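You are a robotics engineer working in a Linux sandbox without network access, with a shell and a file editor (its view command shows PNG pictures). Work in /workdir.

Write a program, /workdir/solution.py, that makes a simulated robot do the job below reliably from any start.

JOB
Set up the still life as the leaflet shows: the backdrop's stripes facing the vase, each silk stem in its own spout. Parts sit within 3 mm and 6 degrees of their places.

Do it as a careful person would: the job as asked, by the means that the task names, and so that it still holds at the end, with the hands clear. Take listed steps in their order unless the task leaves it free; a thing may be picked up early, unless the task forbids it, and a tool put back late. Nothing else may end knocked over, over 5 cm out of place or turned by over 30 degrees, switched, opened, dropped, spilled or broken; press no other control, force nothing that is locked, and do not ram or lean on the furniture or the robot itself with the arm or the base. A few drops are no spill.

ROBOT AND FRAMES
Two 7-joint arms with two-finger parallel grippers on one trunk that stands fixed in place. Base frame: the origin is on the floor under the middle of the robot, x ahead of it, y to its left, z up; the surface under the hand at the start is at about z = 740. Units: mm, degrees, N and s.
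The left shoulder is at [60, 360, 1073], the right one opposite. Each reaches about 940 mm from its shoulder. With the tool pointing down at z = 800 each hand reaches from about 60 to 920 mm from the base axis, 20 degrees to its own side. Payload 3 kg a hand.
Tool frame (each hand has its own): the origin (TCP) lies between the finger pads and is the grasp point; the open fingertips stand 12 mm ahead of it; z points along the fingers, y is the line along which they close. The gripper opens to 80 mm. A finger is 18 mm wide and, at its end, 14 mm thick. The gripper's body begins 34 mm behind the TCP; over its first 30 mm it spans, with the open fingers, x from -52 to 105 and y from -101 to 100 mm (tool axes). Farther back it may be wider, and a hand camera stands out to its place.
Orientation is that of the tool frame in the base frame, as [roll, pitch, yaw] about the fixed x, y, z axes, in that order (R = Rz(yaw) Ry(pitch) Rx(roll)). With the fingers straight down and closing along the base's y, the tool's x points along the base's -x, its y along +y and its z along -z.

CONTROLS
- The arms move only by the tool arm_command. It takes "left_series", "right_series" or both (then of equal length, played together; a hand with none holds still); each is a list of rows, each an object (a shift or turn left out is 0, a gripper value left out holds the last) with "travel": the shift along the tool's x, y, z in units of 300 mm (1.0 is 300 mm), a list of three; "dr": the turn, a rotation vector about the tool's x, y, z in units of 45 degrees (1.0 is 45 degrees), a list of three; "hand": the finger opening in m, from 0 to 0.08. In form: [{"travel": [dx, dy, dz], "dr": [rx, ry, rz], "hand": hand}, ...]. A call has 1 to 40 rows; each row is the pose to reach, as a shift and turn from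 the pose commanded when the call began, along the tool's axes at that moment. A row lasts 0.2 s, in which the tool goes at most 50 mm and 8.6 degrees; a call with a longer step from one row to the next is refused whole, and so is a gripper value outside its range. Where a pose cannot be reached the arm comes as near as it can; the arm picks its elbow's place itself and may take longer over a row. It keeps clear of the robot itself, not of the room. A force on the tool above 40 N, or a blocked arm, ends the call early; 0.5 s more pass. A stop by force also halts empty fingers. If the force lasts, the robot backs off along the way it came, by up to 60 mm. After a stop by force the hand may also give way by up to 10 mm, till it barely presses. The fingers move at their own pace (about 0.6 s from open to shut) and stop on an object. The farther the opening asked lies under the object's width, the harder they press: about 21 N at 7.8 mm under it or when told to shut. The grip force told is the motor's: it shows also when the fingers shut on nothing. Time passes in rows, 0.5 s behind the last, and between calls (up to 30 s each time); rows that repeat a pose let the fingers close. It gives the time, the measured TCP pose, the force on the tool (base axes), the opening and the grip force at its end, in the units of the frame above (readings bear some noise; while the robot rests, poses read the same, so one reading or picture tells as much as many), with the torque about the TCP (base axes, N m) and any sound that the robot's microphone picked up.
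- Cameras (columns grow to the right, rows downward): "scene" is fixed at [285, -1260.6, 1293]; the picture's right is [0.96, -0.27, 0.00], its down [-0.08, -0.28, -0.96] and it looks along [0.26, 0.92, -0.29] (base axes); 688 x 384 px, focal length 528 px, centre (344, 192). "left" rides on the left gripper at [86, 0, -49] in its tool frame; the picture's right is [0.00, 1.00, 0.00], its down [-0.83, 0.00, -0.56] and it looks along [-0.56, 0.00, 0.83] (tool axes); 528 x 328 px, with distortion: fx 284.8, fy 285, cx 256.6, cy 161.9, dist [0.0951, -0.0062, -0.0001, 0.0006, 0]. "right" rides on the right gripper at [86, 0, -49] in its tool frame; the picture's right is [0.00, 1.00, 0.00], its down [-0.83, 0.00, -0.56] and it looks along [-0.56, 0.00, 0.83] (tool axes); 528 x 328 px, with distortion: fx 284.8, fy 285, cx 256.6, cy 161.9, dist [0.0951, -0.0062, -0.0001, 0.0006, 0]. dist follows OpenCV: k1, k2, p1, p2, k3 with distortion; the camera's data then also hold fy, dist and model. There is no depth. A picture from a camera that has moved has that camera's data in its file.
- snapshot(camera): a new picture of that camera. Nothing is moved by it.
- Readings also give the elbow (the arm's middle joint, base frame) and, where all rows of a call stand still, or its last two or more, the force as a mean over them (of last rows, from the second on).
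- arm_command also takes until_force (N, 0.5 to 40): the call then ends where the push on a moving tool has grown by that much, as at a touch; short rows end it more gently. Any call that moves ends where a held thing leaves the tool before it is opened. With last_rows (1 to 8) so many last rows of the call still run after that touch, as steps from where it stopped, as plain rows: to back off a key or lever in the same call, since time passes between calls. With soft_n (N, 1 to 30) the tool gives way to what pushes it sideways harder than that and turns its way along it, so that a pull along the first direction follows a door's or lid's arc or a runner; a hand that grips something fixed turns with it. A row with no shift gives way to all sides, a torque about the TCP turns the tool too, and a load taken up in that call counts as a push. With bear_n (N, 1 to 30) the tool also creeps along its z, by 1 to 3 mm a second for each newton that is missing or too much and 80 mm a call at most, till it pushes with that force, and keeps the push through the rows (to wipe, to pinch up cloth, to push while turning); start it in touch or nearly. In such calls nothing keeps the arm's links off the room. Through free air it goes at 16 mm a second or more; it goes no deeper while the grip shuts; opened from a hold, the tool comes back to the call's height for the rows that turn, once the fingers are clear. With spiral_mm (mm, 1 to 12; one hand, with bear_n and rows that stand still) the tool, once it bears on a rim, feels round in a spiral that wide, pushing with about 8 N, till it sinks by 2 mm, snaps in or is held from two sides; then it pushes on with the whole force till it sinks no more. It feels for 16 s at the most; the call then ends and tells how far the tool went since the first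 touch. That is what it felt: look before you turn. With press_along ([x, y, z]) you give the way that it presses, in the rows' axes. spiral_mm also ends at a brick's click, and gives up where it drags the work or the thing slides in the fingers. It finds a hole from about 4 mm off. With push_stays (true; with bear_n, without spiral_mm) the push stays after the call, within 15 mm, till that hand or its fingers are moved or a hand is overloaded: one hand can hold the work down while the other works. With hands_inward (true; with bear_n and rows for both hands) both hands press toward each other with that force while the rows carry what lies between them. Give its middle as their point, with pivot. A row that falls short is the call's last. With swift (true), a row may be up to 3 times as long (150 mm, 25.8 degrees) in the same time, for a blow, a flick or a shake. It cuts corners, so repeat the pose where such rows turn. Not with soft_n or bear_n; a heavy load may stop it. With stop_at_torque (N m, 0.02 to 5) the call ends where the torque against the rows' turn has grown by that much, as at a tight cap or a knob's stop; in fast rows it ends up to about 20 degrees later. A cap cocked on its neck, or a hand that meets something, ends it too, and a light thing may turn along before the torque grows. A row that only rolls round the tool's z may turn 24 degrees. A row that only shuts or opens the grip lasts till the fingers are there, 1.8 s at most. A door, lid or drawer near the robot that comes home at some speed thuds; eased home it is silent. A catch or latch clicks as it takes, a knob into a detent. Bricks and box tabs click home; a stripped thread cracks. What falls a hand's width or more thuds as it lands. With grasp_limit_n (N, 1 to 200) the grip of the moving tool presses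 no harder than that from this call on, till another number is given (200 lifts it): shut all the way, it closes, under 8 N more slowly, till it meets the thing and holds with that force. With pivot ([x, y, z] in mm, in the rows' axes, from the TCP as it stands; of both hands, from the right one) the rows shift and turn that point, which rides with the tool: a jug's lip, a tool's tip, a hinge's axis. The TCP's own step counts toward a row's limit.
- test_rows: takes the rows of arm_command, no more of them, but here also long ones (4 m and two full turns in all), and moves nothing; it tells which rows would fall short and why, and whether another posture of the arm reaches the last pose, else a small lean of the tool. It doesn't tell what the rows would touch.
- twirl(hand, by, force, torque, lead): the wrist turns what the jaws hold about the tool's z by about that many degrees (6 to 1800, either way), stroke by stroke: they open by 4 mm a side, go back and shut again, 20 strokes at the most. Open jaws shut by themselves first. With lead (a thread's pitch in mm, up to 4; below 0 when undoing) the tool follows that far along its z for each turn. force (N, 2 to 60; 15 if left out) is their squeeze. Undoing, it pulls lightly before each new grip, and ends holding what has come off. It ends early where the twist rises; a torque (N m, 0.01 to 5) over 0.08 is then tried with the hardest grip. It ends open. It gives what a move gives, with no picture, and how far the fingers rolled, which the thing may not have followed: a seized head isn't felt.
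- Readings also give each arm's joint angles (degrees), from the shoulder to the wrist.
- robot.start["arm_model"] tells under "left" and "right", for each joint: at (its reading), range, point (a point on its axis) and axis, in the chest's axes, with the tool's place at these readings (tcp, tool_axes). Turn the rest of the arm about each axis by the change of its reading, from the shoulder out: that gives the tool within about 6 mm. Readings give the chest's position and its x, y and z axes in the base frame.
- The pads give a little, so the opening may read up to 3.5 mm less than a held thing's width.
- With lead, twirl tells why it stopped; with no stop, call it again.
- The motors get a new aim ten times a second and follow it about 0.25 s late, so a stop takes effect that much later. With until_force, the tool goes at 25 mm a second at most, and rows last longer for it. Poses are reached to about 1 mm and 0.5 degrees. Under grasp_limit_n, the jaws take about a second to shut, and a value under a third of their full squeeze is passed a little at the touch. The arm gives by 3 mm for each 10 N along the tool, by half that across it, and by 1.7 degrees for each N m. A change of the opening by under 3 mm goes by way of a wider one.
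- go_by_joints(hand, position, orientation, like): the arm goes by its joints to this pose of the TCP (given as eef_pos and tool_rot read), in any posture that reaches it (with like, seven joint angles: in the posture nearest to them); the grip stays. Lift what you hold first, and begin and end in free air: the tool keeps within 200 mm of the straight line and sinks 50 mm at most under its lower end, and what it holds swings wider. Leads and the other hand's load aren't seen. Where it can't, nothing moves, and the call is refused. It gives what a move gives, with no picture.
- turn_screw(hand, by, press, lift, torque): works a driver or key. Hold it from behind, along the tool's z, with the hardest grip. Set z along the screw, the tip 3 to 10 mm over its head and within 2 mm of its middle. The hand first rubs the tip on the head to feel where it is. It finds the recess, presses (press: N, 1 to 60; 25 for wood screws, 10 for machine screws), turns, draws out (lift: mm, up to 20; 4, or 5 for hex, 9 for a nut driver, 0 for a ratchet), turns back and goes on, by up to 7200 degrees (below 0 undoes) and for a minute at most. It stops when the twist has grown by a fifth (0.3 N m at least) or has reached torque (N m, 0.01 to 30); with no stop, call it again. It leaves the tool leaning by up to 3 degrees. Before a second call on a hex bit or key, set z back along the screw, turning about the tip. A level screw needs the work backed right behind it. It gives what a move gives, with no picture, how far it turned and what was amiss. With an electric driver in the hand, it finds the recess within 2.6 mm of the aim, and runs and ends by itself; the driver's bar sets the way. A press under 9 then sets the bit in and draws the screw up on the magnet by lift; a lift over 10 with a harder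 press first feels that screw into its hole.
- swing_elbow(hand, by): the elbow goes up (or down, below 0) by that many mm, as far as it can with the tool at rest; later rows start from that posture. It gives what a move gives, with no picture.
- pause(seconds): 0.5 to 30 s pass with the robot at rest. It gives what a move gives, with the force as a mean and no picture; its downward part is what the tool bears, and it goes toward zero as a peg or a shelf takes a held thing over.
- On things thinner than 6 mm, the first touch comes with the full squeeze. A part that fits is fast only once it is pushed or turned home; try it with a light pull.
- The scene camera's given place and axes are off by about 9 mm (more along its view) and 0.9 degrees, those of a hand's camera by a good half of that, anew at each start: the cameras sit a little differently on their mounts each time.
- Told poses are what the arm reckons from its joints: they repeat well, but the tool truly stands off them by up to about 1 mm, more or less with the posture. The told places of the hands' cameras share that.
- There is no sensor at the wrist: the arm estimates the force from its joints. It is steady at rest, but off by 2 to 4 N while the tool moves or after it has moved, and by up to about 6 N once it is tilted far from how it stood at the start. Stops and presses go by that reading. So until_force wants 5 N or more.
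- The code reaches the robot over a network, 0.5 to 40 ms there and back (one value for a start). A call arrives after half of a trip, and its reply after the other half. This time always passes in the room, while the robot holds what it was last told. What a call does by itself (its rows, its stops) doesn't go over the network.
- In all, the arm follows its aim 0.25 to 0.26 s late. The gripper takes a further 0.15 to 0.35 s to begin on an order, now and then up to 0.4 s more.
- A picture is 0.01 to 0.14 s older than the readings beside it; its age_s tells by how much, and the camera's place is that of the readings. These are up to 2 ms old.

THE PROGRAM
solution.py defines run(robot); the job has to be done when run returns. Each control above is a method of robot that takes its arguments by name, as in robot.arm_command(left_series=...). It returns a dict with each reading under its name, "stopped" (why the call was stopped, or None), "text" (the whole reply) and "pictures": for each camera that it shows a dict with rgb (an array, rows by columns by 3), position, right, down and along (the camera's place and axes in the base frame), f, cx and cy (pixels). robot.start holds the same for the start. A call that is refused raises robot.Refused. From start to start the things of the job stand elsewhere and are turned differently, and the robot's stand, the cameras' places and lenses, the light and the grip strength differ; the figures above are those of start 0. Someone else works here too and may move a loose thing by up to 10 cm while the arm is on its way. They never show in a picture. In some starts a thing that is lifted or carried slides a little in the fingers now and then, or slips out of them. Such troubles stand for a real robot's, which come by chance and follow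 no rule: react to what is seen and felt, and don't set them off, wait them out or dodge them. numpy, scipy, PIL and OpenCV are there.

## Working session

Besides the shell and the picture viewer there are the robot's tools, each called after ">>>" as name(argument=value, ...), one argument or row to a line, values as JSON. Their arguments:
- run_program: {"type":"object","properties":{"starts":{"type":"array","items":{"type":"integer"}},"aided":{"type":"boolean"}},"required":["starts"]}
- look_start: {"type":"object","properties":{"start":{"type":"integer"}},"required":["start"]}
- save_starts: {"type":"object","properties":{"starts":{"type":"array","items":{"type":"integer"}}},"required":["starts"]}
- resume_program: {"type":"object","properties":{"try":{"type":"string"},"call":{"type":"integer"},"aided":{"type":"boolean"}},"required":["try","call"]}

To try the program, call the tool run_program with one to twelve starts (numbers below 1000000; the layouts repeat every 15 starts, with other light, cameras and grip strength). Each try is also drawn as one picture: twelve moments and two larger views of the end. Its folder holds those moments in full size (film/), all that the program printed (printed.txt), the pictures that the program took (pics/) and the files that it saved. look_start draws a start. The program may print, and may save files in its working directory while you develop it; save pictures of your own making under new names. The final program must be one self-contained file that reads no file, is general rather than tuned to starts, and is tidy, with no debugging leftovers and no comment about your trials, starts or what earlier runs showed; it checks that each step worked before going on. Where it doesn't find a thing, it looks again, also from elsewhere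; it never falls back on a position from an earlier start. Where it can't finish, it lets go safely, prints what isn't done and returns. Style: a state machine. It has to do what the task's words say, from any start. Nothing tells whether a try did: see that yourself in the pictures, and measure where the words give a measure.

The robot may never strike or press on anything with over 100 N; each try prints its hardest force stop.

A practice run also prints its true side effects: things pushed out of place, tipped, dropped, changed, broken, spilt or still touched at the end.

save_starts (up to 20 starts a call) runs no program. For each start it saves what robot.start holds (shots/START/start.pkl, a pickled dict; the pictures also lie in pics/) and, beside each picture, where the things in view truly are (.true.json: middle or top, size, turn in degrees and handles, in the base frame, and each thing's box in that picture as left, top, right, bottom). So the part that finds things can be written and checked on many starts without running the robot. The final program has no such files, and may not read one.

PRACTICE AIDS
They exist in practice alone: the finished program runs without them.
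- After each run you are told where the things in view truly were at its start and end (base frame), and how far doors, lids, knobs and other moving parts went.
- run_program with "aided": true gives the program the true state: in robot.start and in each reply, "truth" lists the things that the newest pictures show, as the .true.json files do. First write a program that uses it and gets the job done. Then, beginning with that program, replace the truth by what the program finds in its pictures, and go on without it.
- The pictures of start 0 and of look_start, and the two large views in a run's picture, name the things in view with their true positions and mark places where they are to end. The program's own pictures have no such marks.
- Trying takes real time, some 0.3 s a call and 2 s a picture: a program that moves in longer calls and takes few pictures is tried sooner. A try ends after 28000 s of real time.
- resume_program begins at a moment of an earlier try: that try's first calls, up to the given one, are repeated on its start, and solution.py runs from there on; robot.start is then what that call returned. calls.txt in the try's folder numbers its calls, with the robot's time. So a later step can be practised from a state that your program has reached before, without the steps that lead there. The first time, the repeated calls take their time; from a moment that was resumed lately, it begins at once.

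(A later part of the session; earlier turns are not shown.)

```bash
cd /workdir/dev; cat src/g_plan.py
```

```text
# ---------------------------------------------------------------- planning a part's way

class Move:
    """A part's way in one hand: the hold, the part's poses at either end and the arm's posture to begin with."""

    def __init__(self, name, arm, grip, hold, lift, to_seat):
        self.name, self.part, self.arm, self.grip, self.hold = name, PARTS[name], arm, grip, hold
        self.lift, self.to_seat = lift, to_seat
        self.start = self.goal = self.posture = self.cost = None
        self.spots = []
        self.taken_at = self.reckoned = self.lifted_posture = None

    def pick_path(self, start):
        """The tool's poses: looking, ready, at the part, lifted."""
        at = self.part.gripped(start) @ self.hold
        ready = at @ pose(-50 * Z)
        return [shifted(ready, start[:3, :3] @ self.part.peek), ready, at, shifted(at, self.lift)]

    def place_path(self, goal):
        """The tool's poses: arrival, over the place, at the place, drawn back."""
        at = goal @ self.hold
        if self.to_seat:
            over = goal @ self.part.entry[0] @ self.hold
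            return [shifted(over, self.part.hover * goal[:3, 2]), over, at, at @ pose(-50 * Z)]
        return [shifted(at, self.lift), shifted(at, self.lift / 4), at, at @ pose(-50 * Z)]

    @property
    def held(self):
        """Where the part is while it is in the hand."""
        return self.arm.T @ inv(self.hold)


def crowding(space, poses, grip):
    """A cost for each tool pose: how close the hand comes to things there and on its way in; infinite if it hits."""
    space, cost = space.around(poses[:, :3, 3], 260), np.zeros(len(poses))
    checks = [(0, PALM[::9], 4, 0, 0), (0, finger_balls(np.mean(grip.width)), -0.7, 0, 7)]
    for back in (0, 20, 45):
        checks += [(back, finger_balls(grip.opening), -0.7, 4, 7), (back, PALM, 4, 22, 1.5)]
    for back, hand, least, plenty, weight in checks:
        free = np.isfinite(cost)
        room = space.hand_room(poses[free] @ pose(-back * Z), hand)
        cost[free] += np.where(room < least, np.inf, weight * (np.maximum(0, plenty - room) + 4 * np.maximum(0, 1 - room))
                               / (1 + back / 10))
    return cost


class Planner(Bench):
    """Chooses what to move next, with which hand and which hold."""

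    def __init__(self, robot):
        super().__init__(robot)
        self.tried = {name: [] for name in PARTS}
        self.failures = {(name, hand): 0 for name in PARTS for hand in HANDS}

    def lift_of(self, name):
        """Out of a hole or slot along the part, else straight up."""
        return 55 * (PARTS[name].gripped(self.places[name])[:3, 2] if self.is_sunk(name) else Z)

    def goals(self, name, to_seat, spots=()):
        """The poses that a part may be brought to, and their costs. spots: some that are known to be free."""
        spots = [(T, 0) for T in [self.seat_of(name)] if T is not None] if to_seat else [*spots, *self.free_spots(name)]
        twins = np.array(ROLLS if name in STEMS and not to_seat else PARTS[name].twins)
        return np.reshape([T @ twins for T, _ in spots], (-1, 4, 4)), np.repeat([cost for _, cost in spots], len(twins))

    def free_spots(self, name):
        """Poses in which a part can lie on the board, with room for the hand even later on; each with a cost."""
        part = PARTS[name]
        if part.rest is None:
            return []
        centre = apply(part.rest, part.middle) * [1, 1, 0]
        poses = spread_out(self.stage, (-170, -330, BOARD_LEVEL), (60, 330, BOARD_LEVEL), 25, range(0, 360, 45))
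        set_up = Space([block(self.stage, (-55, -115, 0), (70, 115, 230))])
        hand_room = set_up.hand_room(poses @ pose(-15 * X, TOOL_DOWN), PALM[::3])
        poses = poses @ shifted(part.rest, -centre)
        points = part.balls[::3, :3] @ poses[:, :3, :3].transpose(0, 2, 1) + poses[:, None, :3, 3]
        on_board = apply(inv(self.stage), points)[..., :2]
        edge = np.minimum(on_board - BOARD[0][:2], BOARD[1][:2] - on_board).min((1, 2))
        things = [block(self.stage, *box) for box in ON_TABLE[1:]] + [block(self.stage, (30, -170, 0), (200, 170, 250))]
        things += [b for other, T in self.places.items() if other != name for b in PARTS[other].blocks(T)]
        room = Space(things).hand_room(poses, part.balls[::3])
        side = on_board[..., 1].mean(1)
        costs = np.maximum(0, [45 - room, 50 - edge, 1.5 * (20 - hand_room), -0.015 * side * part.seat[1, 3]]).sum(0)
        scores = np.where((room > 12) & (edge > 20), 300 - costs + self.random.uniform(0, 3, len(costs)), 0)
        spots = [T for half in (side > 0, side < 0) for T in peaks(poses, scores * half, 10, 45)]
        return [(T, costs[np.argmin(abs(poses - T).sum((1, 2)))]) for T in spots]

    @staticmethod
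    def reach(arm, paths, costs, space, near, tries=2):
        """The best of some paths that the arm can follow, as (cost, index, first posture)."""
        found, barred = [], []
        for k in np.argsort(costs):
            if not np.isfinite(costs[k]) or len(found) >= tries or len(barred) >= 3 * tries:
                break
            path = paths(k)
            if not any(np.less(gap(path[2], T), (20, 14)).all() for T in barred):
                way = arm.posture(path, space, near, key=2)
                if way:
                    found.append((costs[k] + way[1], k, way[0][0]))
                else:
                    barred.append(path[2])
        return min(found, default=None)

    @staticmethod
    def tool_costs(poses, grip, arm, space):
        """For tool poses: near the end of the reach, pointing upward, or among things."""
        wrists, spare = arm.chain.wrists(poses)
        possible = (poses[:, 2, 2] < 0.4) & (spare > 4)
        costs = np.where(possible, 2 * np.maximum(0, 20 - spare) + 60 * np.maximum(0, poses[:, 2, 2] + 0.2), np.inf)
        if possible.any():
            costs[possible] += crowding(space, poses[possible], grip)
            costs[possible] += 3 * np.maximum(0, 72 - space.distance(wrists[possible]))
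        return costs

    def placing_costs(self, move, goals, space):
        poses = goals[0] @ move.hold
        return self.tool_costs(poses, move.grip, move.arm, space) + 25 * abs(poses[:, 1, 2]) + goals[1]

    @staticmethod
    def crossing(move, goals):
        """The cost of coming to a seat on or from the other arm's side, where that one has to watch."""
        side = 1 if move.arm.name == "left" else -1
        inward = side * (goals[0] @ move.hold)[:, 1, 2]
        return np.where(inward > 0.5, np.inf, 250 * np.maximum(0, inward - 0.15) + 3 * max(0, -side * move.part.seat[1, 3]))

    def moves_with(self, arm, grip, name, to_seat, goals, space):
        """A few good ways to take a part to one of the goals with this arm and grip."""
        starts, lift = self.places[name] @ np.array(PARTS[name].twins), self.lift_of(name)
        poses = (np.array([PARTS[name].gripped(T) for T in starts]) @ grip.holds[:, None]).reshape(-1, 4, 4)
        costs = np.repeat(grip.costs, len(starts)) + self.tool_costs(poses, grip, arm, space)
        costs += 25 * (poses[:, 2, 2] + 1) * (len(starts) > 2)
        for tool in self.tried[name]:
            costs += 40 * (norm(poses[:, :3, 3] - tool[:3, 3]) < 6) * (norm(poses[:, :3, 2] - tool[:3, 2]) < 0.2)
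        costs, options, moves = costs.reshape(len(grip.holds), -1), [], []
        for k in np.argsort(costs.min(1)):
            if not np.isfinite(costs[k].min()) or len(options) >= 50:
                break
            move = Move(name, arm, grip, grip.holds[k], lift, to_seat)
            ends = self.placing_costs(move, goals, space)
            if to_seat:
                ends += self.crossing(move, goals) + 60 * self.failures[name, arm.name]
            if np.isfinite(ends.min()):
                options.append((costs[k].min() + ends.min(), k, move, ends))
        for _, k, move, ends in sorted(options):
            pick = self.reach(arm, lambda j: move.pick_path(starts[j]), costs[k], space, arm.home)
            place = pick and self.reach(arm, lambda j: move.place_path(goals[0][j]), ends, space, pick[2])
            if place:
                move.start, move.posture, move.goal = starts[pick[1]], pick[2], goals[0][place[1]]
                move.cost, move.spots = pick[0] + place[0], [] if to_seat else [(move.goal, goals[1][place[1]])]
                moves.append(move)
            if len(moves) >= 5:
                break
        return moves

    def plan(self, name, to_seat, arms=None, spots=()):
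        """The best way to take a part to its seat or to a free spot, or None."""
        goals, space, moves = self.goals(name, to_seat, spots), self.space(without=name), []
        for grip in PARTS[name].grips[:1 if to_seat else None]:
            if len(goals[0]) and not any(move.cost < 130 for move in moves):
                for arm in arms or self.arms.values():
                    moves += self.moves_with(arm, grip, name, to_seat, goals, space)
        return min(moves, key=lambda move: move.cost, default=None)

    @contextlib.contextmanager
    def supposing(self, places):
        kept, self.places = self.places, places
        try:
            yield
        finally:
            self.places = kept

    def aim_at_goal(self, move):
        """Chooses the goal for a part that is in the hand, and the posture there; tells whether there is one."""
        goals, space = self.goals(move.name, move.to_seat, move.spots), self.space()
        if not len(goals[0]):
            return False
        costs = self.placing_costs(move, goals, space)
        if move.to_seat:
            costs += np.minimum(self.crossing(move, goals), 200)
        place = self.reach(move.arm, lambda j: move.place_path(goals[0][j]), costs, space, move.arm.q, 6)
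        if place:
            move.goal, move.posture = goals[0][place[1]], place[2]
        return bool(place)

    def in_the_way(self, name):
        """The loose parts that have to be put aside before this one is moved."""
        part, T, seat = PARTS[name], self.places[name], self.seat_of(name)
        rise = unit(self.lift_of(name))
        swept = Space([b for by in range(9, 70, 3) for b in part.blocks(shifted(T, by * rise))])
        landing = Space([b for by in range(0, 70, 10) for b in part.blocks(seat @ pose(by * Z))])
        for other in PARTS:
            if other == name or other not in self.places or self.is_seated(other):
                continue
            spheres = PARTS[other].balls_at(self.places[other])
            near = [(space.distance(spheres[:, :3]) - spheres[:, 3]).min() for space in (swept, landing)]
            x, y, _ = apply(inv(self.stage), spheres[:, :3]).T
            if near[0] < (8 if name == "backdrop" else -0.5) or near[1] < 12:
                yield other
            elif name == "backdrop" and near[1] < 200 and x.max() > 40:
                if x.mean() > 58 and abs(y.mean()) < 190 or self.effort(other, seat) > self.effort(other, T) + 60:
                    yield other

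    def effort(self, name, backdrop):
        """How hard it would be to put a part aside with the backdrop at this pose."""
        with self.supposing({**self.places, "backdrop": backdrop}):
            move = self.plan(name, False)
        return move.cost if move else np.inf

    def hindering(self, name):
        """The loose parts that the arm would meet if it took this one as though it lay alone, the nearest first."""
        fixed = {other: T for other, T in self.places.items() if other == name or self.is_seated(other)}
        with self.supposing(fixed):
            move = self.plan(name, True) or self.plan(name, False)
        if not move:
            return []
        hand = hand_balls(move.grip.opening, move.part.balls_at(inv(move.hold)))
        body = np.concatenate([move.arm.body(q, hand) for q in move.arm.trace(move.posture, move.pick_path(move.start))])
        room = {other: (Space(PARTS[other].blocks(T)).distance(body[:, :3]) - body[:, 3]).min()
                for other, T in self.places.items() if other not in fixed}
        return sorted((other for other in room if room[other] < 30), key=room.get)

    def next_move(self, name):
        """First what lies in the way; then the part itself, by way of a free spot if no hold suits both ends."""
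        def options():
            yield from (self.plan(other, False) for other in self.in_the_way(name))
            yield self.plan(name, True) or self.plan(name, False)
            yield from (self.plan(other, False) for other in self.hindering(name))

        return next(filter(None, options()), None)
```

```bash
cd /workdir/dev; cat lg; ls ../runs | grep 040; cat ../runs/040_start468/printed.txt | head -40; ./lg 040_start468 'poppy' 60 200 | head -70
```

```text
#!/bin/bash
# lg RUN from-pattern lines [width]
awk -v p="$2" '$0~p{f=1} f' /workdir/runs/*$1/debug.txt | grep -v 'fit#.* rod ' | sed 's/  */ /g; s/\[ /[/g; s/ \]/]/g; s/stopped in row/STOP row/; s/the force on the tool changed by as much as was asked.*//' | head -$3 | cut -c1-${4:-130}
040_start465
040_start466
040_start467
040_start468
040_start469
040_start470
040_start471
040_start472
040_start473
040_start474
040_start477
040_start478
grasp: the poppy does not come along: stopped in row 3 (left hand): the held thing left the tool; the commanded pose is now the measured one
carry: the poppy has slipped out
the poppy is not where it should be
recover: the left arm was stopped on its way: stopped (left hand): the held thing left the tool; the commanded pose is now the measured one
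The still life is set up.
stage [654.26  25.57 768.03] calls 887 real 1338
 . place poppy [-110.9 254.6 -25.5] z[0.97 0.14 0.2] y[-0.15 0.99 -0.] 
 . true silk poppy [-44.3 262.4 -2.] -63.0 82
inspect_part #66 t85 r116 cpu14 rose left ASIDE c101 o11 hold[-7. 0. 74.6] z[0.94 0. -0.34]
 . view 20 left az-49 el60 eye [83. 265. 148.]
 . view 21 left az125 el60 eye [190. 118. 148.]
 . fit#27 rose v[20, 21] sh0.95 met[102, 100] d[0.3 1. -0.4] r[-0.1 0. 0.] [178.5 227.9 -26.6] z[-0.72 -0.65 0.24] y[0.67 -0.74 0.]
 . fit#28 rose v[20, 21] sh0.99 met[105, 104] d[0.4 -0. 0.7] r[0. -0. 0.] [178.4 227.9 -27.1] z[-0.72 -0.65 0.24] y[0.67 -0.74 0.]
fetch #75 t108 r134 cpu15 rose left ASIDE c104 o11 hold[-7. 0. 74.6] z[0.94 0. -0.34]
 . #76 cmd left rows5 op11.1 F[-1.2, 1.3, -0.6] 
 . view 22 left az-170 el57 eye [204. 198. 95.]
 . fit#29 rose v[20, 21, 22] sh0.95 met[102, 104, 94] d[-0.4 -0.2 0.2] r[-0.1 0. -0.] [178.3 227.8 -26.6] z[-0.72 -0.65 0.24] y[0.59 -0.75 -0.3]
 . fit#30 rose v[20, 21, 22] sh0.95 met[102, 102, 95] d[-0.1 -0. 0.6] r[-0. 0. 0.] [178.4 227.9 -26.5] z[-0.72 -0.65 0.24] y[0.59 -0.75 -0.3]
grasp #79 t114 r138 cpu15 
 . #80 cmd left rows4 op11.1 F[1.3, 1.0, -1.0] 
 . #81 cmd left rows9 op11.1 F[-0.9, 2.6, 0.1] 
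 . #82 cmd left rows5 op3.7 F[0.2, 2.2, 0.0] 
 . #83 cmd left rows6 op3.7 F[-1.1, 2.4, -2.9] 
examine #83 t121 r143 cpu15 
carry #83 t121 r143 cpu15 rose left ASIDE c104 o11 hold[-6.7 -0.3 75.] z[0.94 0. -0.34]
 . #84 swing left to [-152. -211. 193.] err0 extra+0.3 op4.1 
 . #85 swing left to [-121. -211. 54.] err1 extra+0.1 op4.1 
lay_down #85 t125 r146 cpu15 
 . #86 cmd left rows14 op4.1 F[-1.6, 0.3, 0.6] 
leave_aside #86 t128 r149 cpu15 
 . #87 cmd left rows5 op11.1 F[-1.8, 0.2, 0.6] 
 . #88 cmd left rows5 op11.1 F[-0.3, 0.7, 0.0] 
 . view 23 left az76 el60 eye [-140. -305. 156.]
 . view 24 left az-125 el40 eye [-32. -104. 117.]
 . fit#31 rose v[23, 24] sh0.92 met[102, 90] d[1.6 -0.6 -0.3] r[-0.1 0.1 -0.] [-76.4 -254.1 -13.7] z[-0.7 0.7 0.15] y[-0.71 -0.67 -0.2]
 . fit#32 rose v[23, 24] sh0.92 met[106, 95] d[0.4 0.1 0.2] r[0. 0. 0.] [-76.5 -254. -14.] z[-0.7 0.7 0.15] y[-0.71 -0.67 -0.2]
choose #94 t137 r157 cpu16 
 . place rose [-76.5 -254. -14.] z[-0.7 0.7 0.15] y[-0.71 -0.67 -0.2] 
 . true silk rose [-124.3 -206.6 -5.] -118.0 81
 . true small rose gouache pot [77.7 726.4 -8.] -99.0 0
inspect_part #94 t137 r157 cpu16 backdrop left seat c45 o44 hold[0. 0. 228.] z[0. 0. -1.]
 . view 25 left az125 el40 eye [67. 164. 347.]
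 . view 26 left az51 el40 eye [-186. 180. 349.]
 . fit#33 backdrop_seated v[25, 26] sh0.76 met[145, 172] d[-0.5 -3.1 -0.2] r[-0.1 0.1 -0.1] [-47.3 334.5 -15.5] z[-0. 0.04 1.] y[-1. -0. -0.]
fetch #100 t148 r165 cpu17 backdrop left seat c45 o44 hold[0. 0. 228.] z[0. 0. -1.]
 . #101 cmd left rows5 op44.0 F[0.5, 1.8, -0.2] 
 . #102 swing left to err6 extra+0.1 op44.0 
 . view 27 left az1 el56 eye [-128. 272. 312.]
 . fit#34 backdrop_seated v[25, 26, 27] sh0.81 met[144, 179, 113] d[0.2 0.5 0.2] r[-0. -0.1 -0.1] [-47.8 334.7 -15.3] z[-0. 0.04 1.] y[-1. 0. -0.]
grasp #104 t154 r169 cpu17 
 . #105 cmd left rows8 op44.0 F[-0.9, 3.1, 0.0] 
 . #106 cmd left rows9 op44.0 F[0.8, 0.8, -1.7] 
 . #107 cmd left rows5 op3.0 F[0.7, 0.9, -1.7] 
 . #108 cmd left rows6 op3.0 F[-1.3, 0.7, -4.1] 
examine #108 t162 r176 cpu17 
carry #108 t162 r176 cpu17 backdrop left seat c45 o44 hold[-0.6 0.2 228.] z[-0. 0. -1.]
 . #109 swing left to [-79. 336. 303.] err0 extra-0.0 op3.0 
 . #110 swing left to [24. 185. 307.] err1 extra+0.9 op3.0 
 . #111 swing left to [57. 2. 269.] err1 extra+0.1 op3.0 
 . #112 swing left to [58. 2. 198.] err1 extra+0.8 op3.0 
align #112 t170 r185 cpu18 
 . view 28 right az30 el25 eye [-187. -138. 206.]
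 . view 29 right az-20 el25 eye [-204. 97. 210.]
 . view 30 left az-89 el54 eye [60. 88. 345.]
 . fit#35 stage v[28, 29, 30] sh0.88 met[294, 298, 175] d[-0. -0. 0.] r[0. -0. -0.] [-0. -0. 0.] z[-0. -0. 1.] y[0. 1. 0.]
 . fit#36 backdrop v[28, 29, 30] sh0.65 met[99, 126, 0] d[-1.6 0.3 -0.7] r[-0.1 0.2 0.2] [57.2 -2.2 72.7] z[0. 0.04 1.] y[-0.01 1. -0.04]
```

```bash
cd /workdir/dev; cat src/b_arm.py | sed -n 200,433p
```

```text
        self.chain = Chain(robot.start["arm_model"][name], chest)
        self.mount, self.white = np.eye(4), np.ones(3)
        self.load, self.force = NOTHING, FULL_FORCE
        self.settled, self.aim, self.home = True, self.T, self.q
        self.random = np.random.default_rng(0)

    @property
    def T(self):
        R = Rotation.from_euler("xyz", self.readings[self.name + "_tool_rot"], degrees=True).as_matrix()
        return pose(self.readings[self.name + "_eef_pos"], R)

    @property
    def q(self):
        return np.array(self.readings[self.name + "_joint angles"])

    @property
    def opening(self):
        return self.readings[self.name + "_opening"]

    @property
    def hand(self):
        return hand_balls(self.opening, self.load)

    def body(self, q=None, hand=None):
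        """Balls round the whole arm."""
        hand = self.hand if hand is None else hand
        p, R, links = self.chain.place(np.array([self.q if q is None else q]))
        return np.r_[np.c_[links[0], Chain.BALLS[:, 4]], np.c_[hand[:, :3] @ R[0].T + p[0], hand[:, 3]]]

    def link_room(self, q, space):
        """How far the links keep from the room, and the hand with its load from its own arm."""
        p, R, links = self.chain.place(q)
        radii = Chain.BALLS[:, 4]
        room = (space.distance(links[:, 5:], 15) - radii[5:]).min(1)
        tips = np.r_[[(0, 85, -75), (0, -85, -75), (93, 0, -66), (0, 0, 0)], self.load[::len(self.load) // 12 + 1, :3]]
        tips = tips @ R.transpose(0, 2, 1) + p[:, None]
        own = norm(tips[:, :, None] - links[:, None, :16]) - radii[:16] - 35
        wrist = norm(links[:, 15:, None] - links[:, None, :6]) - radii[:6] - 70
        return np.minimum(room, np.minimum(own.min((1, 2)), wrist.min((1, 2))))

    def room(self, q, space, hand):
        p, R, _ = self.chain.place(q)
        points = hand[:, :3] @ R.transpose(0, 2, 1) + p[:, None]
        return np.minimum(self.link_room(q, space), (space.distance(points, 15) - hand[:, 3]).min(1))

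    def posture(self, poses, space, near=None, margin=6, key=0):
        """The best postures for going through these poses in straight lines, and their cost. key: the tightest pose."""
        q = self.chain.postures(poses[key])
        if not len(q):
            return None
        near = self.q if near is None else near
        room = self.link_room(q, space)
        wrist_line = np.maximum(0, 14 - abs(q[:, 5])) * np.maximum(0, 1 - abs(abs(q[:, 4]) - 90) / 40)
        cost = (0.25 * norm((q - near) * self.WEIGHTS) + 2.5 * np.maximum(0, 25 - self.chain.slack(q))
                + np.maximum(0, 50 - room) + 4 * np.maximum(0, 16 - room) + 0.15 * abs(q[:, 2]) + 0.1 * abs(q[:, 0])
                + 2 * wrist_line)
        tried = []
        for k in np.argsort(cost):
            if room[k] < margin or any(norm(q[k] - other) < 25 for other in tried):
                continue
            tried.append(q[k])
            before, after = self.trace(q[k], poses[key::-1]), self.trace(q[k], poses[key:])
            if before is not None and after is not None:
                path = np.r_[before[:0:-1], after]
                if self.link_room(path, space).min() > min(room[k], max(margin, 12)) - 3:
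                    return path, cost[k] + 2 * max(0, 15 - self.chain.slack(path).min())
            if len(tried) > 3:
                break
        return None

    def trace(self, q, poses):
        path = [q]
        for A, B in zip(poses, poses[1:]):
            distance, turned = gap(A, B)
            for s in np.linspace(0, 1, int(max(distance / 40, turned / 12)) + 2)[1:]:
                q = self.chain.follow(path[-1], between(A, B, s))
                if q is None or abs(q - path[-1]).max() > 28:
                    return None
                path.append(q)

    def route(self, goal, space, bounds=None):
        """Postures to go through by the joints, as far from everything as can be found.

        bounds: two corners of a box in which the load is to stay, if it can.
        """
        hand, start = self.hand, self.q
        ends = np.array([start, goal])
        tight = self.room(ends, space, hand)

        def load_at(q):
            p, R, _ = self.chain.place(q)
            return R @ self.load[:, :3].mean(0) + p

        def free(a, b, margin):
            q = np.linspace(a, b, int(norm((b - a) * self.WEIGHTS) / 2.5) + 2)
            if bounded and not (abs(load_at(q) - (box.max(0) + box.min(0)) / 2) < np.ptp(box, axis=0) / 2 + 15).all():
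                return False
            away = norm((q[:, None] - ends) * self.WEIGHTS)
            need = np.minimum(margin, (tight - 3 + 0.8 * away).min(1))
            return all((self.room(q[k::4], space, hand) > need[k::4]).all() for k in range(min(4, len(q))))

        attempts = [(35, 120, False), (22, 400, False), (12, 700, False)]
        if bounds is not None:
            box, attempts = np.r_[bounds, load_at(ends)], [(35, 120, True), (22, 400, True)] + attempts[1:]
        for margin, tries, bounded in attempts:
            path = ends if free(start, goal, margin) else self.grow(ends, lambda a, b: free(a, b, margin), tries)
            if path is not None:
                short = [0]
                while short[-1] < len(path) - 1:
                    later = range(len(path) - 1, short[-1], -1)
                    short.append(next(k for k in later if k == short[-1] + 1 or free(path[short[-1]], path[k], margin)))
                return [path[k] for k in short[1:]]
        return None

    def grow(self, ends, free, tries):
        """Grows a tree of free joint moves from either end till the two meet."""
        trees = [[(end, None)] for end in ends]
        for tree in trees:
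            T = self.chain.tool_at(tree[0][0])
            for by in (70 * Z, 140 * Z - 30 * X, 240 * Z - 70 * X, -80 * T[:3, 2], 60 * Z - 140 * T[:3, 2]):
                path = self.trace(tree[0][0], [T, shifted(T, by)])
                if path is not None and free(path[0], path[-1]):
                    tree.append((path[-1], 0))
        pairs = sorted(itertools.product(*(range(len(tree)) for tree in trees)), key=sum)[1:]
        low, high = self.chain.limits.T + [[8], [-8]]
        for k in range(tries):
            if pairs:
                meeting = pairs.pop(0)
            else:
                one, other = trees[k % 2], trees[1 - k % 2]
                aim = ends[0] + self.random.random() * (ends[1] - ends[0]) + self.random.normal(0, 15 + k / 12, 7)
                aim = np.clip(aim, np.maximum(low, [-999, -999, -999, 42, -999, -999, -999]), high)
                parent = np.argmin([norm((q - aim) * self.WEIGHTS) for q, _ in one])
                step = aim - one[parent][0]
                q = one[parent][0] + step * min(1, 45 / norm(step * self.WEIGHTS))
                if not free(one[parent][0], q):
                    continue
                one.append((q, parent))
                meeting = (len(one) - 1, np.argmin([norm((x - q) * self.WEIGHTS) for x, _ in other]))[::1 - 2 * (k % 2)]
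            if free(trees[0][meeting[0]][0], trees[1][meeting[1]][0]):
                halves = [[], []]
                for half, tree, node in zip(halves, trees, meeting):
                    while node is not None:
                        half.append(tree[node][0])
                        node = tree[node][1]
                return halves[0][::-1] + halves[1]
        return None

    def note(self, reply):
        self.readings.update({k: v for k, v in reply.items() if k != "pictures"})
        return reply.get("stopped")

    def travel(self, route, T):
        """Goes through free air along a route that ends at the pose T.

        A load goes in short swings, since on long ones the robot may choose a way of its own.
        """
        stops = []
        for a, b in zip([self.q] + route, route):
            count = int(abs(b - a).max() // 45) + 1 if len(self.load) else 1
            stops += list(np.linspace(a, b, count + 1)[1:])
        for q in stops[:-1]:
            self.swing(q, self.chain.tool_at(q))
        self.swing(route[-1], T)

    def swing(self, q, T, splits=3):
        start = self.q
        if abs(q - start).max() < 0.3:
            return
        try:
            orientation = Rotation.from_matrix(T[:3, :3]).as_euler("xyz", degrees=True)
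            stopped = self.note(self.robot.go_by_joints(
                hand=self.name, position=T[:3, 3].tolist(), orientation=orientation.tolist(), like=q.tolist()))
        except self.robot.Refused as why:
            if not splits:
                raise Barred(f"the {self.name} arm refuses a move: {why}")
            middle = (start + q) / 2
            self.swing(middle, self.chain.tool_at(middle), splits - 1)
            return self.swing(q, T, splits - 1)
        self.settled, self.aim = False, self.T if stopped else T
        if stopped or gap(self.T, T)[0] > 10:
            raise Trouble(f"the {self.name} arm was stopped on its way: {stopped}")

    def slide(self, *poses, speed=100, opening=None, hold=0, **options):
        """Moves the tool through poses in straight lines; returns why it was stopped, if it was."""
        path = []
        for A, B in zip((self.aim,) + poses, poses):
            distance, turned = gap(A, B)
            count = int(np.ceil(max(distance / (0.2 * speed), turned / min(7.5, 0.06 * speed), 1)))
            path += [between(A, B, (k + 1) / count) for k in range(count)]
        while len(path) + hold > 40:
            path = path[::-2][::-1]
        rows = [{"travel": (T[:3, 3] / 300).tolist(), "dr": (rotvec(T) / 45).tolist()}
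                for T in inv(self.aim) @ np.array(path + path[-1:] * hold)]
        if opening is not None:
            rows[0]["hand"] = float(np.clip(opening, 0, 80)) / 1000
        stopped = self.note(self.robot.arm_command(**{self.name + "_series": rows}, **options))
        if stopped and "on the row's line" in stopped:
            passed = [between(A, B, s) for A, B in zip([self.aim] + path, path) for s in np.linspace(0, 1, 9)]
            self.aim = min(passed, key=lambda T: norm(T[:3, 3] - self.T[:3, 3]))
        else:
            self.aim = self.T if stopped else poses[-1]
        self.settled = hold >= 3 and not stopped
        return stopped

    def aiming_at(self, T):
        """The pose to ask for so that the tool, which hangs a little askew, comes to T."""
        return pose(T[:3, 3], (self.aim @ inv(self.T) @ T)[:3, :3])

    def grip(self, opening, force=None):
        """Sets the fingers and, if it is given, their greatest force from now on; returns what they read."""
        options = {} if force in (None, self.force) else {"grasp_limit_n": force}
        self.force = force or self.force
        self.slide(self.aim, opening=opening, hold=4 if self.force == FULL_FORCE else 9, **options)
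        return self.opening

    def wait(self, seconds):
        self.note(self.robot.pause(seconds=seconds))
        self.settled = True

    def settle(self):
        if not self.settled:
            self.wait(0.5)

    def look(self, blocks, spheres):
        """A picture from the hand at rest, without what these things and its own fingers cover."""
        self.settle()
        view = View(self.robot.snapshot(camera=self.name)["pictures"][self.name], self.mount, self.white)
        view.cover(blocks)
        for side in (1, -1):
            for low, high in (((-10, -1, -7), (10, 16, 13)), ((-11, 4, -40), (11, 28, -5))):
                view.open_to[view.hull(apply(self.T, (corners(low, high) + Y * self.opening / 2) * [1, side, 1]), 4)] = 0
        return view.behind(spheres)
```

```bash
cd /workdir/dev; grep -n "poppy" ../runs/040_start468/debug.txt | grep -v "fit#\|true\|place " | head; ./lg 040_start468 'inspect_part.* poppy' 75 180
```

```text
392:inspect_part #411 t609 r639 cpu54 poppy left ASIDE c210 o52 hold[-10.9  10.  144.5] z[ 0.99  0.   -0.14]
397:fetch #421 t630 r659 cpu59 poppy left ASIDE c197 o60 hold[ -4.6   0.  144. ] z[ 0.91  0.   -0.41]
407:!! grasp: the poppy does not come along: stopped in row 3 (left hand): the held thing left the tool; the commanded pose is now the measured one
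411:carry #433 t655 r677 cpu59 poppy left ASIDE c197 o60 hold[ -5.4  -0.1 144.2] z[ 0.91 -0.   -0.41]
417:!! carry: the poppy has slipped out
419:!! the poppy is not where it should be
437:inspect_part #471 t707 r718 cpu62 poppy right seat c85 o11 hold[-7.4  0.  52.3] z[ 0.98  0.   -0.17]
442:fetch #477 t718 r726 cpu63 poppy right seat c85 o11 hold[-7.4  0.  52.3] z[ 0.98  0.   -0.17]
462:carry #490 t738 r742 cpu63 poppy right seat c85 o11 hold[-2.9 -1.  52.4] z[ 0.98  0.   -0.19]
486:insert #507 t757 r765 cpu66 poppy right seat c85 o11 hold[-6.4 -0.1 52.3] z[ 1.   0.  -0.1]
inspect_part #411 t609 r639 cpu54 poppy left ASIDE c210 o52 hold[-10.9 10. 144.5] z[0.99 0. -0.14]
 . view 98 left az-74 el40 eye [-63. 403. 113.]
 . view 99 left az27 el75 eye [-72. 250. 170.]
 . fit#116 poppy v[98, 99] sh0.74 met[76, 109] d[-10.4 -1.4 3.7] r[0.1 2. -0.] [-109.2 253.5 -14.6] z[0.98 0.14 0.16] y[-0.15 0.99 -0.]
 . fit#117 poppy v[98, 99] sh0.94 met[116, 121] d[-1.8 0.1 1.4] r[-0.1 0.9 -0.] [-118.4 252.2 -14.2] z[0.98 0.14 0.15] y[-0.15 0.99 -0.]
fetch #421 t630 r659 cpu59 poppy left ASIDE c197 o60 hold[-4.6 0. 144.] z[0.91 0. -0.41]
 . #422 cmd left rows10 op59.6 F[-1.7, 1.1, 0.7] 
 . view 100 left az143 el65 eye [63. 230. 122.]
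 . fit#118 poppy v[98, 99, 100] sh0.88 met[117, 122, 75] d[-0.1 0. 0.] r[-0.1 0.1 -0.] [-118.3 252.3 -14.1] z[0.98 0.14 0.14] y[-0.1 0.95 -0.31]
 . fit#119 poppy v[98, 99, 100] sh0.89 met[117, 122, 77] d[0. 0. 0.7] r[-0. 0. -0.] [-118.4 252.3 -14.1] z[0.98 0.14 0.14] y[-0.1 0.95 -0.31]
grasp #427 t642 r666 cpu59 
 . #428 cmd left rows4 op59.6 F[-0.9, 2.4, -1.8] 
 . #429 cmd left rows9 op59.6 F[0.2, 3.1, 1.3] 
 . #430 cmd left rows10 op35.5 F[-1.4, 3.0, 3.2] 
 . #431 cmd left rows6 op27.4 F[-0.8, 1.0, -0.5] STOP row 3 (left hand): the held thing left the tool 
!! grasp: the poppy does not come along: STOP row 3 (left hand): the held thing left the tool; the commanded pose is now the measured one
recover #431 t651 r673 cpu59 
 . #433 cmd left rows7 op20.0 F[-0.2, 2.4, -0.7] 
examine #433 t655 r677 cpu59 
carry #433 t655 r677 cpu59 poppy left ASIDE c197 o60 hold[-5.4 -0.1 144.2] z[0.91 -0. -0.41]
 . #434 swing left to [86. 215. 473.] err0 extra+1.0 op20.0 
 . #435 swing left to [44. 60. 401.] err1 extra+0.7 op20.0 
 . #436 swing left to [-33. -103. 345.] err0 extra+0.1 op20.0 
 . #437 swing left to [-168. -256. 294.] err0 extra-0.0 op20.0 
 . #438 swing left to [-96. -256. 55.] err1 extra+0.2 op20.0 
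!! carry: the poppy has slipped out
recover #438 t665 r685 cpu60 
!! the poppy is not where it should be
 . #440 swing left to err2 extra+0.3 op14.4 stopped (left hand): the held thing left the tool; the commanded pose is now the measured one 
!! recover: the left arm was stopped on its way: stopped (left hand): the held thing left the tool; the commanded pose is now the measured one
recover #440 t668 r688 cpu60 
choose #441 t670 r689 cpu60 
search #441 t670 r689 cpu60 
 . view 101 left az-25 el85 eye [43. 357. 394.]
 . view 102 left az-59 el68 eye [-131. 527. 367.]
 . view 103 left az11 el55 eye [-291. 253. 325.]
 . view 104 left az-14 el66 eye [-311. 173. 362.]
 . view 105 left az-14 el60 eye [-48. 223. 344.]
 . view 106 right az25 el57 eye [-53. -74. 338.]
 . view 107 right az30 el70 eye [-63. -330. 379.]
 . view 108 right az11 el62 eye [-310. -313. 356.]
 . view 109 right az0 el62 eye [-323. -19. 356.]
choose #471 t707 r718 cpu62 
 . place poppy [15. -303.6 -13.8] z[-0.92 -0.38 0.13] y[0.38 -0.92 0.] [313. 76.]
 . true silk poppy [-54.3 -332.6 -5.] -68.0 83
inspect_part #471 t707 r718 cpu62 poppy right seat c85 o11 hold[-7.4 0. 52.3] z[0.98 0. -0.17]
 . view 110 right az-75 el60 eye [-68. -230. 162.]
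 . view 111 right az125 el60 eye [14. -409. 162.]
 . fit#122 poppy v[110, 111] sh1.00 met[126, 126] d[-0.4 0.3 0.9] r[-0. 0.1 -0.] [14.4 -304.2 -13.3] z[-0.92 -0.38 0.13] y[0.38 -0.92 0.]
 . fit#123 poppy v[110, 111] sh1.00 met[126, 126] d[-0. 0. 0.8] r[0. 0. -0.] [14.4 -304.2 -13.3] z[-0.92 -0.38 0.13] y[0.38 -0.92 0.]
fetch #477 t718 r726 cpu63 poppy right seat c85 o11 hold[-7.4 0. 52.3] z[0.98 0. -0.17]
 . #478 cmd right rows5 op11.1 F[-0.6, 1.3, 0.9] 
 . view 112 right az-157 el59 eye [49. -291. 107.]
 . fit#124 poppy v[110, 111, 112] sh0.98 met[126, 126, 102] d[-0.1 0.2 -0.1] r[0. -0. -0.] [14.7 -304.3 -13.2] z[-0.92 -0.38 0.13] y[0.38 -0.92 0.]
 . fit#125 poppy v[110, 111, 112] sh0.98 met[126, 126, 101] d[-0.1 0. 0.7] r[0. -0. -0.] [14.8 -304.3 -13.] z[-0.92 -0.38 0.13] y[0.38 -0.92 0.]
grasp #481 t724 r730 cpu63 
 . #482 cmd right rows4 op11.1 F[-0.3, 1.0, 1.3] 
 . #483 cmd right rows9 op11.1 F[-0.9, 0.6, -0.2] 
 . #484 cmd right rows5 op4.1 F[-0.5, 0.6, -0.2] 
 . MOVED striped backdrop [56.7 -0.6 125.] -90.0 -> [54.7 -0.6 125.] -90.0 2
 . #485 cmd right rows6 op4.1 F[-0.3, -0.6, 0.2] 
examine #485 t732 r736 cpu63 
 . #486 swing right to [-100. -265. 81.] err0 extra+0.0 op4.1 
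 . #487 swing right to [-111. -192. 149.] err0 extra-0.0 op4.1 
 . #488 swing right to [-150. -61. 246.] err10 extra+0.1 op4.1 
 . view 113 right az-8 el-23 eye [-224. -29. 150.]
 . fit#126 poppy v[113] sh0.78 met[28] d[-1.9 0.7 1.2] r[-0.7 -0.6 -0.] [-151.4 -38.2 177.1] z[-0.01 -0.29 0.95] y[0. 0.96 0.3]
 . fit#127 poppy v[113] sh0.94 met[32] d[-1.6 0.1 0.2] r[0.1 -0.4 -0.] [-153.1 -37.9 176.5] z[-0.02 -0.3 0.95] y[0. 0.95 0.3]
 . fit#128 poppy v[113] sh1.00 met[40] d[2.7 1.1 -1.3] r[0. 0.1 -0.] [-161.2 -36.7 174.] z[0.26 -0.3 0.92] y[0. 0.95 0.31]
 . fit#129 poppy v[113] sh1.00 met[40] d[0.3 -0. 1.] r[0. -0.2 -0.] [-160.9 -36.8 174.1] z[0.25 -0.3 0.92] y[0. 0.95 0.31]
carry #490 t738 r742 cpu63 poppy right seat c85 o11 hold[-2.9 -1. 52.4] z[0.98 0. -0.19]
 . #491 swing right to [-21. -54. 224.] err0 extra+0.1 op4.1 
align #491 t739 r743 cpu64 
 . view 114 left az-60 el10 eye [-163. 226. 194.]
 . view 115 left az-30 el10 eye [-272. 120. 190.]
```

```bash
cd /workdir/dev; grep -h "^fetch.* o\(60\|52\) " ../runs/03[3-9]_*/debug.txt ../runs/040_*/debug.txt | cut -c1-140; grep -l "^fetch.* o\(60\|52\) " ../runs/03[3-9]_*/debug.txt ../runs/040_*/debug.txt; echo; grep -H "^fetch.* poppy.*ASIDE" ../runs/0[34]*_*/debug.txt | awk -F'[_/]' '{print $0}' | sed 's#../runs/##; s#/debug.txt##' | awk '{split($1,a,"start"); split(a[2],b,":"); if (b[1]%15==3) print}' | cut -c1-150
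```

```text
fetch #553 t808 r944 cpu70 poppy left ASIDE c189 o60 hold[ -4.6   0.  144. ] z[ 0.91  0.   -0.41]
fetch #283 t423 r560 cpu38 rose left ASIDE c377 o52 hold[-17.8  -6.2 125.5] z[ 0.99  0.07 -0.14]
fetch #283 t423 r411 cpu32 rose left ASIDE c398 o52 hold[-17.8 -11.2 125.5] z[ 0.99  0.07 -0.14]
fetch #282 t406 r400 cpu34 rose left ASIDE c369 o52 hold[-17.8  -6.2 125.5] z[ 0.99  0.07 -0.14]
fetch #286 t425 r430 cpu35 rose left ASIDE c404 o52 hold[-17.8 -11.2 125.5] z[ 0.99  0.07 -0.14]
fetch #436 t623 r658 cpu44 rose left ASIDE c398 o52 hold[-17.8 -11.2 125.5] z[ 0.99  0.07 -0.14]
fetch #74 t115 r133 cpu20 poppy right ASIDE c151 o60 hold[ -4.6   0.  144. ] z[ 0.91  0.   -0.41]
fetch #75 t109 r195 cpu16 poppy right ASIDE c157 o60 hold[ -4.6   0.  144. ] z[ 0.91  0.   -0.41]
fetch #265 t400 r706 cpu34 rose left ASIDE c367 o52 hold[-17.8 -10.6 125.5] z[ 0.99  0.03 -0.14]
fetch #283 t420 r735 cpu34 rose left ASIDE c402 o52 hold[-17.8 -11.2 125.5] z[ 0.99  0.07 -0.14]
fetch #266 t416 r448 cpu42 rose left ASIDE c364 o52 hold[-17.8  -6.2 125.5] z[ 0.99  0.07 -0.14]
fetch #75 t116 r148 cpu18 poppy right ASIDE c153 o60 hold[ -4.6   0.  144. ] z[ 0.91  0.   -0.41]
fetch #267 t408 r459 cpu40 rose left ASIDE c401 o52 hold[-17.8 -11.2 125.5] z[ 0.99  0.07 -0.14]
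fetch #421 t630 r659 cpu59 poppy left ASIDE c197 o60 hold[ -4.6   0.  144. ] z[ 0.91  0.   -0.41]
fetch #75 t113 r145 cpu20 poppy right ASIDE c163 o60 hold[ -4.6   0.  144. ] z[ 0.91  0.   -0.41]
fetch #311 t487 r487 cpu41 rose left ASIDE c399 o52 hold[-17.8  -0.6 125.5] z[ 0.99  0.03 -0.14]
../runs/033_start288/debug.txt
../runs/033_start324/debug.txt
../runs/034_start354/debug.txt
../runs/034_start369/debug.txt
../runs/034_start384/debug.txt
../runs/034_start399/debug.txt
../runs/035_start305/debug.txt
../runs/038_start410/debug.txt
../runs/038_start414/debug.txt
../runs/038_start429/debug.txt
../runs/039_start414/debug.txt
../runs/039_start455/debug.txt
../runs/039_start459/debug.txt
../runs/040_start468/debug.txt
../runs/040_start470/debug.txt
../runs/040_start474/debug.txt

031_start273:fetch #452 t675 r830 cpu51 poppy left ASIDE c151 o60 hold[ -4.6   0.  144. ] z[ 0.91  0.   -0.41]
033_start288:fetch #553 t808 r944 cpu70 poppy left ASIDE c189 o60 hold[ -4.6   0.  144. ] z[ 0.91  0.   -0.41]
035_start303:fetch #1116 t1632 r1695 cpu195 poppy left ASIDE c187 o11 hold[ -9.   0. 109.] z[1. 0. 0.]
038_start408:fetch #358 t534 r850 cpu49 poppy left ASIDE c157 o11 hold[ -8.8   0.  116.9] z[ 0.98  0.   -0.21]
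038_start408:fetch #402 t599 r924 cpu56 poppy left ASIDE c171 o11 hold[ -9.   0. 109.] z[1. 0. 0.]
039_start303:fetch #475 t703 r736 cpu63 poppy left ASIDE c187 o11 hold[ -9.   0. 109.] z[1. 0. 0.]
040_start468:fetch #421 t630 r659 cpu59 poppy left ASIDE c197 o60 hold[ -4.6   0.  144. ] z[ 0.91  0.   -0.41]
```

```bash
cd /workdir/dev; cat t10.py; ls ../runs/040_start468 ../runs/040_start470 | head -40; cat xlog.py | head -120
```

```text
from dv import *
import sys
class FakeRobot:
    def __init__(s,k): s.start=load(f'/workdir/shots/{k}/start.pkl')
NM={'rose':'silk rose','daisy':'silk daisy','poppy':'silk poppy'}
LAY=load('layouts.pkl')
for k in map(int,sys.argv[1:]) if sys.argv[1:] else range(15):
    b=Planner(FakeRobot(k)); b.stage,b.leaflet,P=LAY[k]; b.places=dict(P); b.searching=False; txt=[]
    if k==12:
        b.places['daisy']=b.stage@pose((4,274.6,-13),axes((.973,-.225,.052),-Z)); b.places['poppy']=b.stage@pose((-71,386,-28),axes((.10,-.14,.985),-X))
    for name in PARTS:
        for _ in range(7):
            t=time.time()
            m=b.next_move(name)
            if not m: txt.append(f'FAIL {name}'); b.places[name]=b.seat_of(name); break
            g=m.hold
            txt.append(f"{m.name}{'' if m.to_seat else '->ASIDE'} {m.arm.name[0]} {m.cost:.0f}"+(f" o{m.grip.opening} s{g[2,3]:.0f} b{-np.degrees(np.arcsin(g[2,2])):.0f}" if m.name in STEMS else '')+f" {time.time()-t:.0f}s")
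            b.places[m.name]=m.goal if m.to_seat else m.part.settled(m.goal); txt[-1]+="" if m.to_seat else str(apply(inv(b.stage)@m.goal,m.part.middle)[:2].round())
            if m.to_seat: break
    print(k,*txt,sep=' | ',flush=True)
../runs/040_start468:
calls.txt
debug.txt
film
film.png
fits.pkl
pics
printed.txt
solution.py
state066.pkl
state094.pkl
state161.pkl
state207.pkl
state255.pkl
state303.pkl
state354.pkl
state411.pkl
state441.pkl
state471.pkl
state522.pkl
state593.pkl
state629.pkl
state703.pkl
state742.pkl
state776.pkl
state829.pkl
state873.pkl
state886.pkl
v000.pkl
v001.pkl
v002.pkl
v003.pkl
v004.pkl
v005.pkl
v006.pkl
v007.pkl
v008.pkl
v009.pkl
v010.pkl
v011.pkl


import pickle,time,os,traceback
np.set_printoptions(suppress=True,precision=2,linewidth=200)
_T0=time.time(); FITS=[]; TRUTH={}; JOB=[None]; NAMES={id(STAGE):'stage',id(LEAFLET):'leaflet'}; NV=[0]
for _n,_p in PARTS.items(): NAMES[id(_p.sunk_shape)]=_n+"_seated"; NAMES[id(getattr(_p,"mouth",0))]="mouth"; NAMES[id(_p.shape)]=_n
def _d(*a): print('  .',*a,file=DBG); DBG.flush()
DBG=open('debug.txt','w')
_print=print
def print(*a,**k):
    _print(*a,**k)
    if 'file' not in k: _print('!!',*a,file=DBG)
def _rel(T):
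    j=JOB[0]; T=T if j.stage is None else inv(j.stage)@T
    return f'{T[:3,3].round(1)} z{T[:3,2].round(3)} y{T[:3,1].round(2)}'
def slim(v):
    d=dict(v.__dict__); d['channels']={}; d['raw']=v.raw.astype(np.uint8); d['open_to']=v.open_to.astype(np.float16); return d
_look=Arm.look
def _l(self,*a):
    v=_look(self,*a); v.hand=self.name; v.tool=self.T; v.n=NV[0]; NV[0]+=1
    pickle.dump(slim(v),open(f'v{v.n:03}.pkl','wb'))
    s=v.T[:3,2]; _d(f'view {v.n} {self.name} az{np.degrees(np.arctan2(s[1],s[0])):.0f} el{-np.degrees(np.arcsin(s[2])):.0f} eye',(v.eye-(0 if JOB[0].stage is None else JOB[0].stage[:3,3])).round())
    return v
Arm.look=_l
_fit=fit
def fit(shape,T,views,spread,*a,**k):
    before=[v.T for v in views]; r=_fit(shape,T,views,spread,*a,**k); nm=NAMES.get(id(shape),'rod')
    FITS.append(dict(name=nm,T0=T,T=r[0],share=r[1],views=[v.n for v in views],before=before,after=[v.T for v in views],white=[v.white for v in views],state=STATE[0]))
    if STATE[0] not in('survey','search'):
        _d(f'fit#{len(FITS)-1} {nm} v{[v.n for v in views]} sh{r[1]:.2f} met{[int(edges_met(shape,r[0],v).sum()) for v in views]} d{(inv(T)@r[0])[:3,3].round(1)} r{rotvec(inv(T)@r[0]).round(1)}',_rel(r[0]))
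    return r
STATE=['']; CALLS=[0]; LAST=[0]
STEP=['']; AIDED=[False]; LOGGED={}
FULL=dict(backdrop='striped backdrop',vase='flat vase',lid='five spout lid',sprig='silk leaf sprig',fern='silk fern',rose='silk rose',daisy='silk daisy',poppy='silk poppy')
def note_truth(r):
    j=JOB[0]
    for t in r.get('truth') or []:
        TRUTH[t['name']]=t; AIDED[0]=True; n=t['name']; o=LOGGED.setdefault(n,t)
        if j.move and FULL[j.move.name]==n and STATE[0] not in('inspect_part','fetch','check'): LOGGED[n]=t
        elif j.stage is not None and (norm(np.subtract(o['centre'],t['centre']))>1.2 or n in('silk fern','silk leaf sprig') and abs(o['yaw']-t['yaw'])>2):
            _d('MOVED',n,(np.array(o['centre'])-j.stage[:3,3]).round(1),o['yaw'],'->',(np.array(t['centre'])-j.stage[:3,3]).round(1),t['yaw'],t.get('tilt')); LOGGED[n]=t
class Spy:
    def __init__(s,r): s.r=r; s.Refused=r.Refused; s.start=r.start
    def __getattr__(s,n):
        f=getattr(s.r,n)
        def g(**k):
            CALLS[0]+=1; time_cpu=min(30,time.process_time()-LAST[0])
            try: r=f(**k)
            except s.Refused as e: _d('REFUSED',n,str(e)[:150]); raise
            LAST[0]=time.process_time()
            note_truth(r)
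            j=JOB[0]; m=j.move
            if n=='arm_command' and m and AIDED[0] and (m.part.is_leaf and STATE[0] in('grasp','leave') or m.name=='backdrop' and STATE[0]=='leave'):
                note_truth(s.r.snapshot(camera='scene')); CALLS[0]+=1; t=TRUTH.get(FULL[m.name]); j.readings.update({k_:v for k_,v in r.items() if k_!='pictures'})
                H=m.held; y=H[:3,1]*np.sign(H[1,1])
                if t: STEP[0]=f"T{(np.array(t['centre'])-j.stage[:3,3]).round(1)} yaw{t['yaw']:.0f} B{(apply(H,m.part.middle)-j.stage[:3,3]).round(1)} yaw{np.degrees(np.arctan2(-y[1],-y[0])):.0f}"
            if n=='arm_command':
                h='left' if 'left_series' in k else 'right'
                _d(f'#{CALLS[0]} cmd {h} rows{len(k[h+"_series"])} op{r[h+"_opening"]} F{r[h+"_contact_force"]}',STEP[0],(r.get('stopped') or '').replace('the force on the tool changed by as much as was asked','TOUCH').split(';')[0][:110],r.get('sound') or ''); STEP[0]=''
            elif n=='go_by_joints':
                a=JOB[0].arms[k['hand']]; q0,t0=a.q,a.readings['time']; a.note(r); extra=r['time']-t0-(time_cpu)-.7-abs(a.q-q0).max()/43; err=abs(a.q-k['like']).max()
                if len(a.load) or err>6 or extra>1.5 or r.get('stopped') or r.get('sound'):
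                    _d(f'#{CALLS[0]} swing {k["hand"]} to',apply(inv(JOB[0].stage)@a.T,a.load[:,:3].mean(0)).round() if len(a.load) else '',f'err{err:.0f} extra{extra:+.1f}','DETOUR' if extra>1.0 or err>10 else '',f'op{a.opening}',r.get('stopped') or '',r.get('sound') or '')
            elif r.get('stopped') or r.get('sound'): _d(f'#{CALLS[0]}',n,r.get('stopped'),r.get('sound'))
            return r
        return g
def _wrap(n):
    f=getattr(Job,n)
    def g(self):
        STATE[0]=n; m=self.move
        _print(f'{n} #{CALLS[0]} t{self.readings["time"]:.0f} r{time.time()-_T0:.0f} cpu{time.process_time():.0f}',f'{m.name} {m.arm.name} {"seat" if m.to_seat else "ASIDE"} c{m.cost:.0f} o{m.grip.opening} hold{m.hold[:3,3].round(1)} z{m.hold[:3,2].round(2)}' if m and n in('inspect_part','fetch','carry','insert') else '',file=DBG)
        if n=='choose':
            for k,T in self.places.items():
                if SEEN.get(k) is not T and (k not in SEEN or gap(SEEN[k],T)[0]>1): _d('place',k,_rel(T),'SEATED' if self.is_seated(k) else '',np.round(PARTS[k].misfit(T,self.seat_of(k)),1) if self.seat_of(k) is not None else '')
                if SEEN.get(k) is not T and (k not in SEEN or gap(SEEN[k],T)[0]>1):
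                    for nm,t in TRUTH.items():
                        if k in nm and not any(w in nm for w in ('holder','rack')) and not (k=='vase' and 'lid' in nm): _d('   true',nm,(np.array(t['centre'])-self.stage[:3,3]).round(1),t.get('yaw'),t.get('tilt'))
                SEEN[k]=T
        if n in('choose','finish'): pickle.dump(dict(fits=FITS,stage=self.stage,leaflet=self.leaflet,places=self.places),open('fits.pkl','wb'))
        if n=='choose': pickle.dump(dict(stage=self.stage,leaflet=self.leaflet,places=self.places,tried=self.tried,leeway=self.leeway,arms={h:(a.mount,a.white,a.home,a.aim) for h,a in self.arms.items()},model=self.robot.start['arm_model']),open(f'state{CALLS[0]:03}.pkl','wb'))
        return f(self)
    g.__name__=n; setattr(Job,n,g)
SEEN={}
for _n in 'survey search choose reconsider inspect_part fetch grasp examine carry lay_down leave_aside align insert confirm leave check retake review recover finish'.split(): _wrap(_n)
def run(robot):
    st=None
    if os.path.exists('/workdir/dev/resume.txt') and robot.start['time']>1:
        st=pickle.load(open(open('/workdir/dev/resume.txt').read().strip(),'rb')); robot.start['arm_model']=st['model']
    j=JOB[0]=Job(Spy(robot))
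    if st:
        j.stage,j.leaflet,j.places,j.tried=st['stage'],st['leaflet'],st['places'],st['tried']; j.calibrated=list(HANDS); j.leeway=st.get('leeway',j.leeway)
        for h,a in j.arms.items(): a.mount,a.white,a.home,a.aim=st['arms'][h]
        j.survey=j.choose
    try: j.run()
    except Exception: print(traceback.format_exc())
    pickle.dump(dict(fits=FITS,stage=j.stage,leaflet=j.leaflet,places=j.places),open('fits.pkl','wb'))
    _print('stage',j.stage[:3,3],'calls',CALLS[0],'real',round(time.time()-_T0))
```

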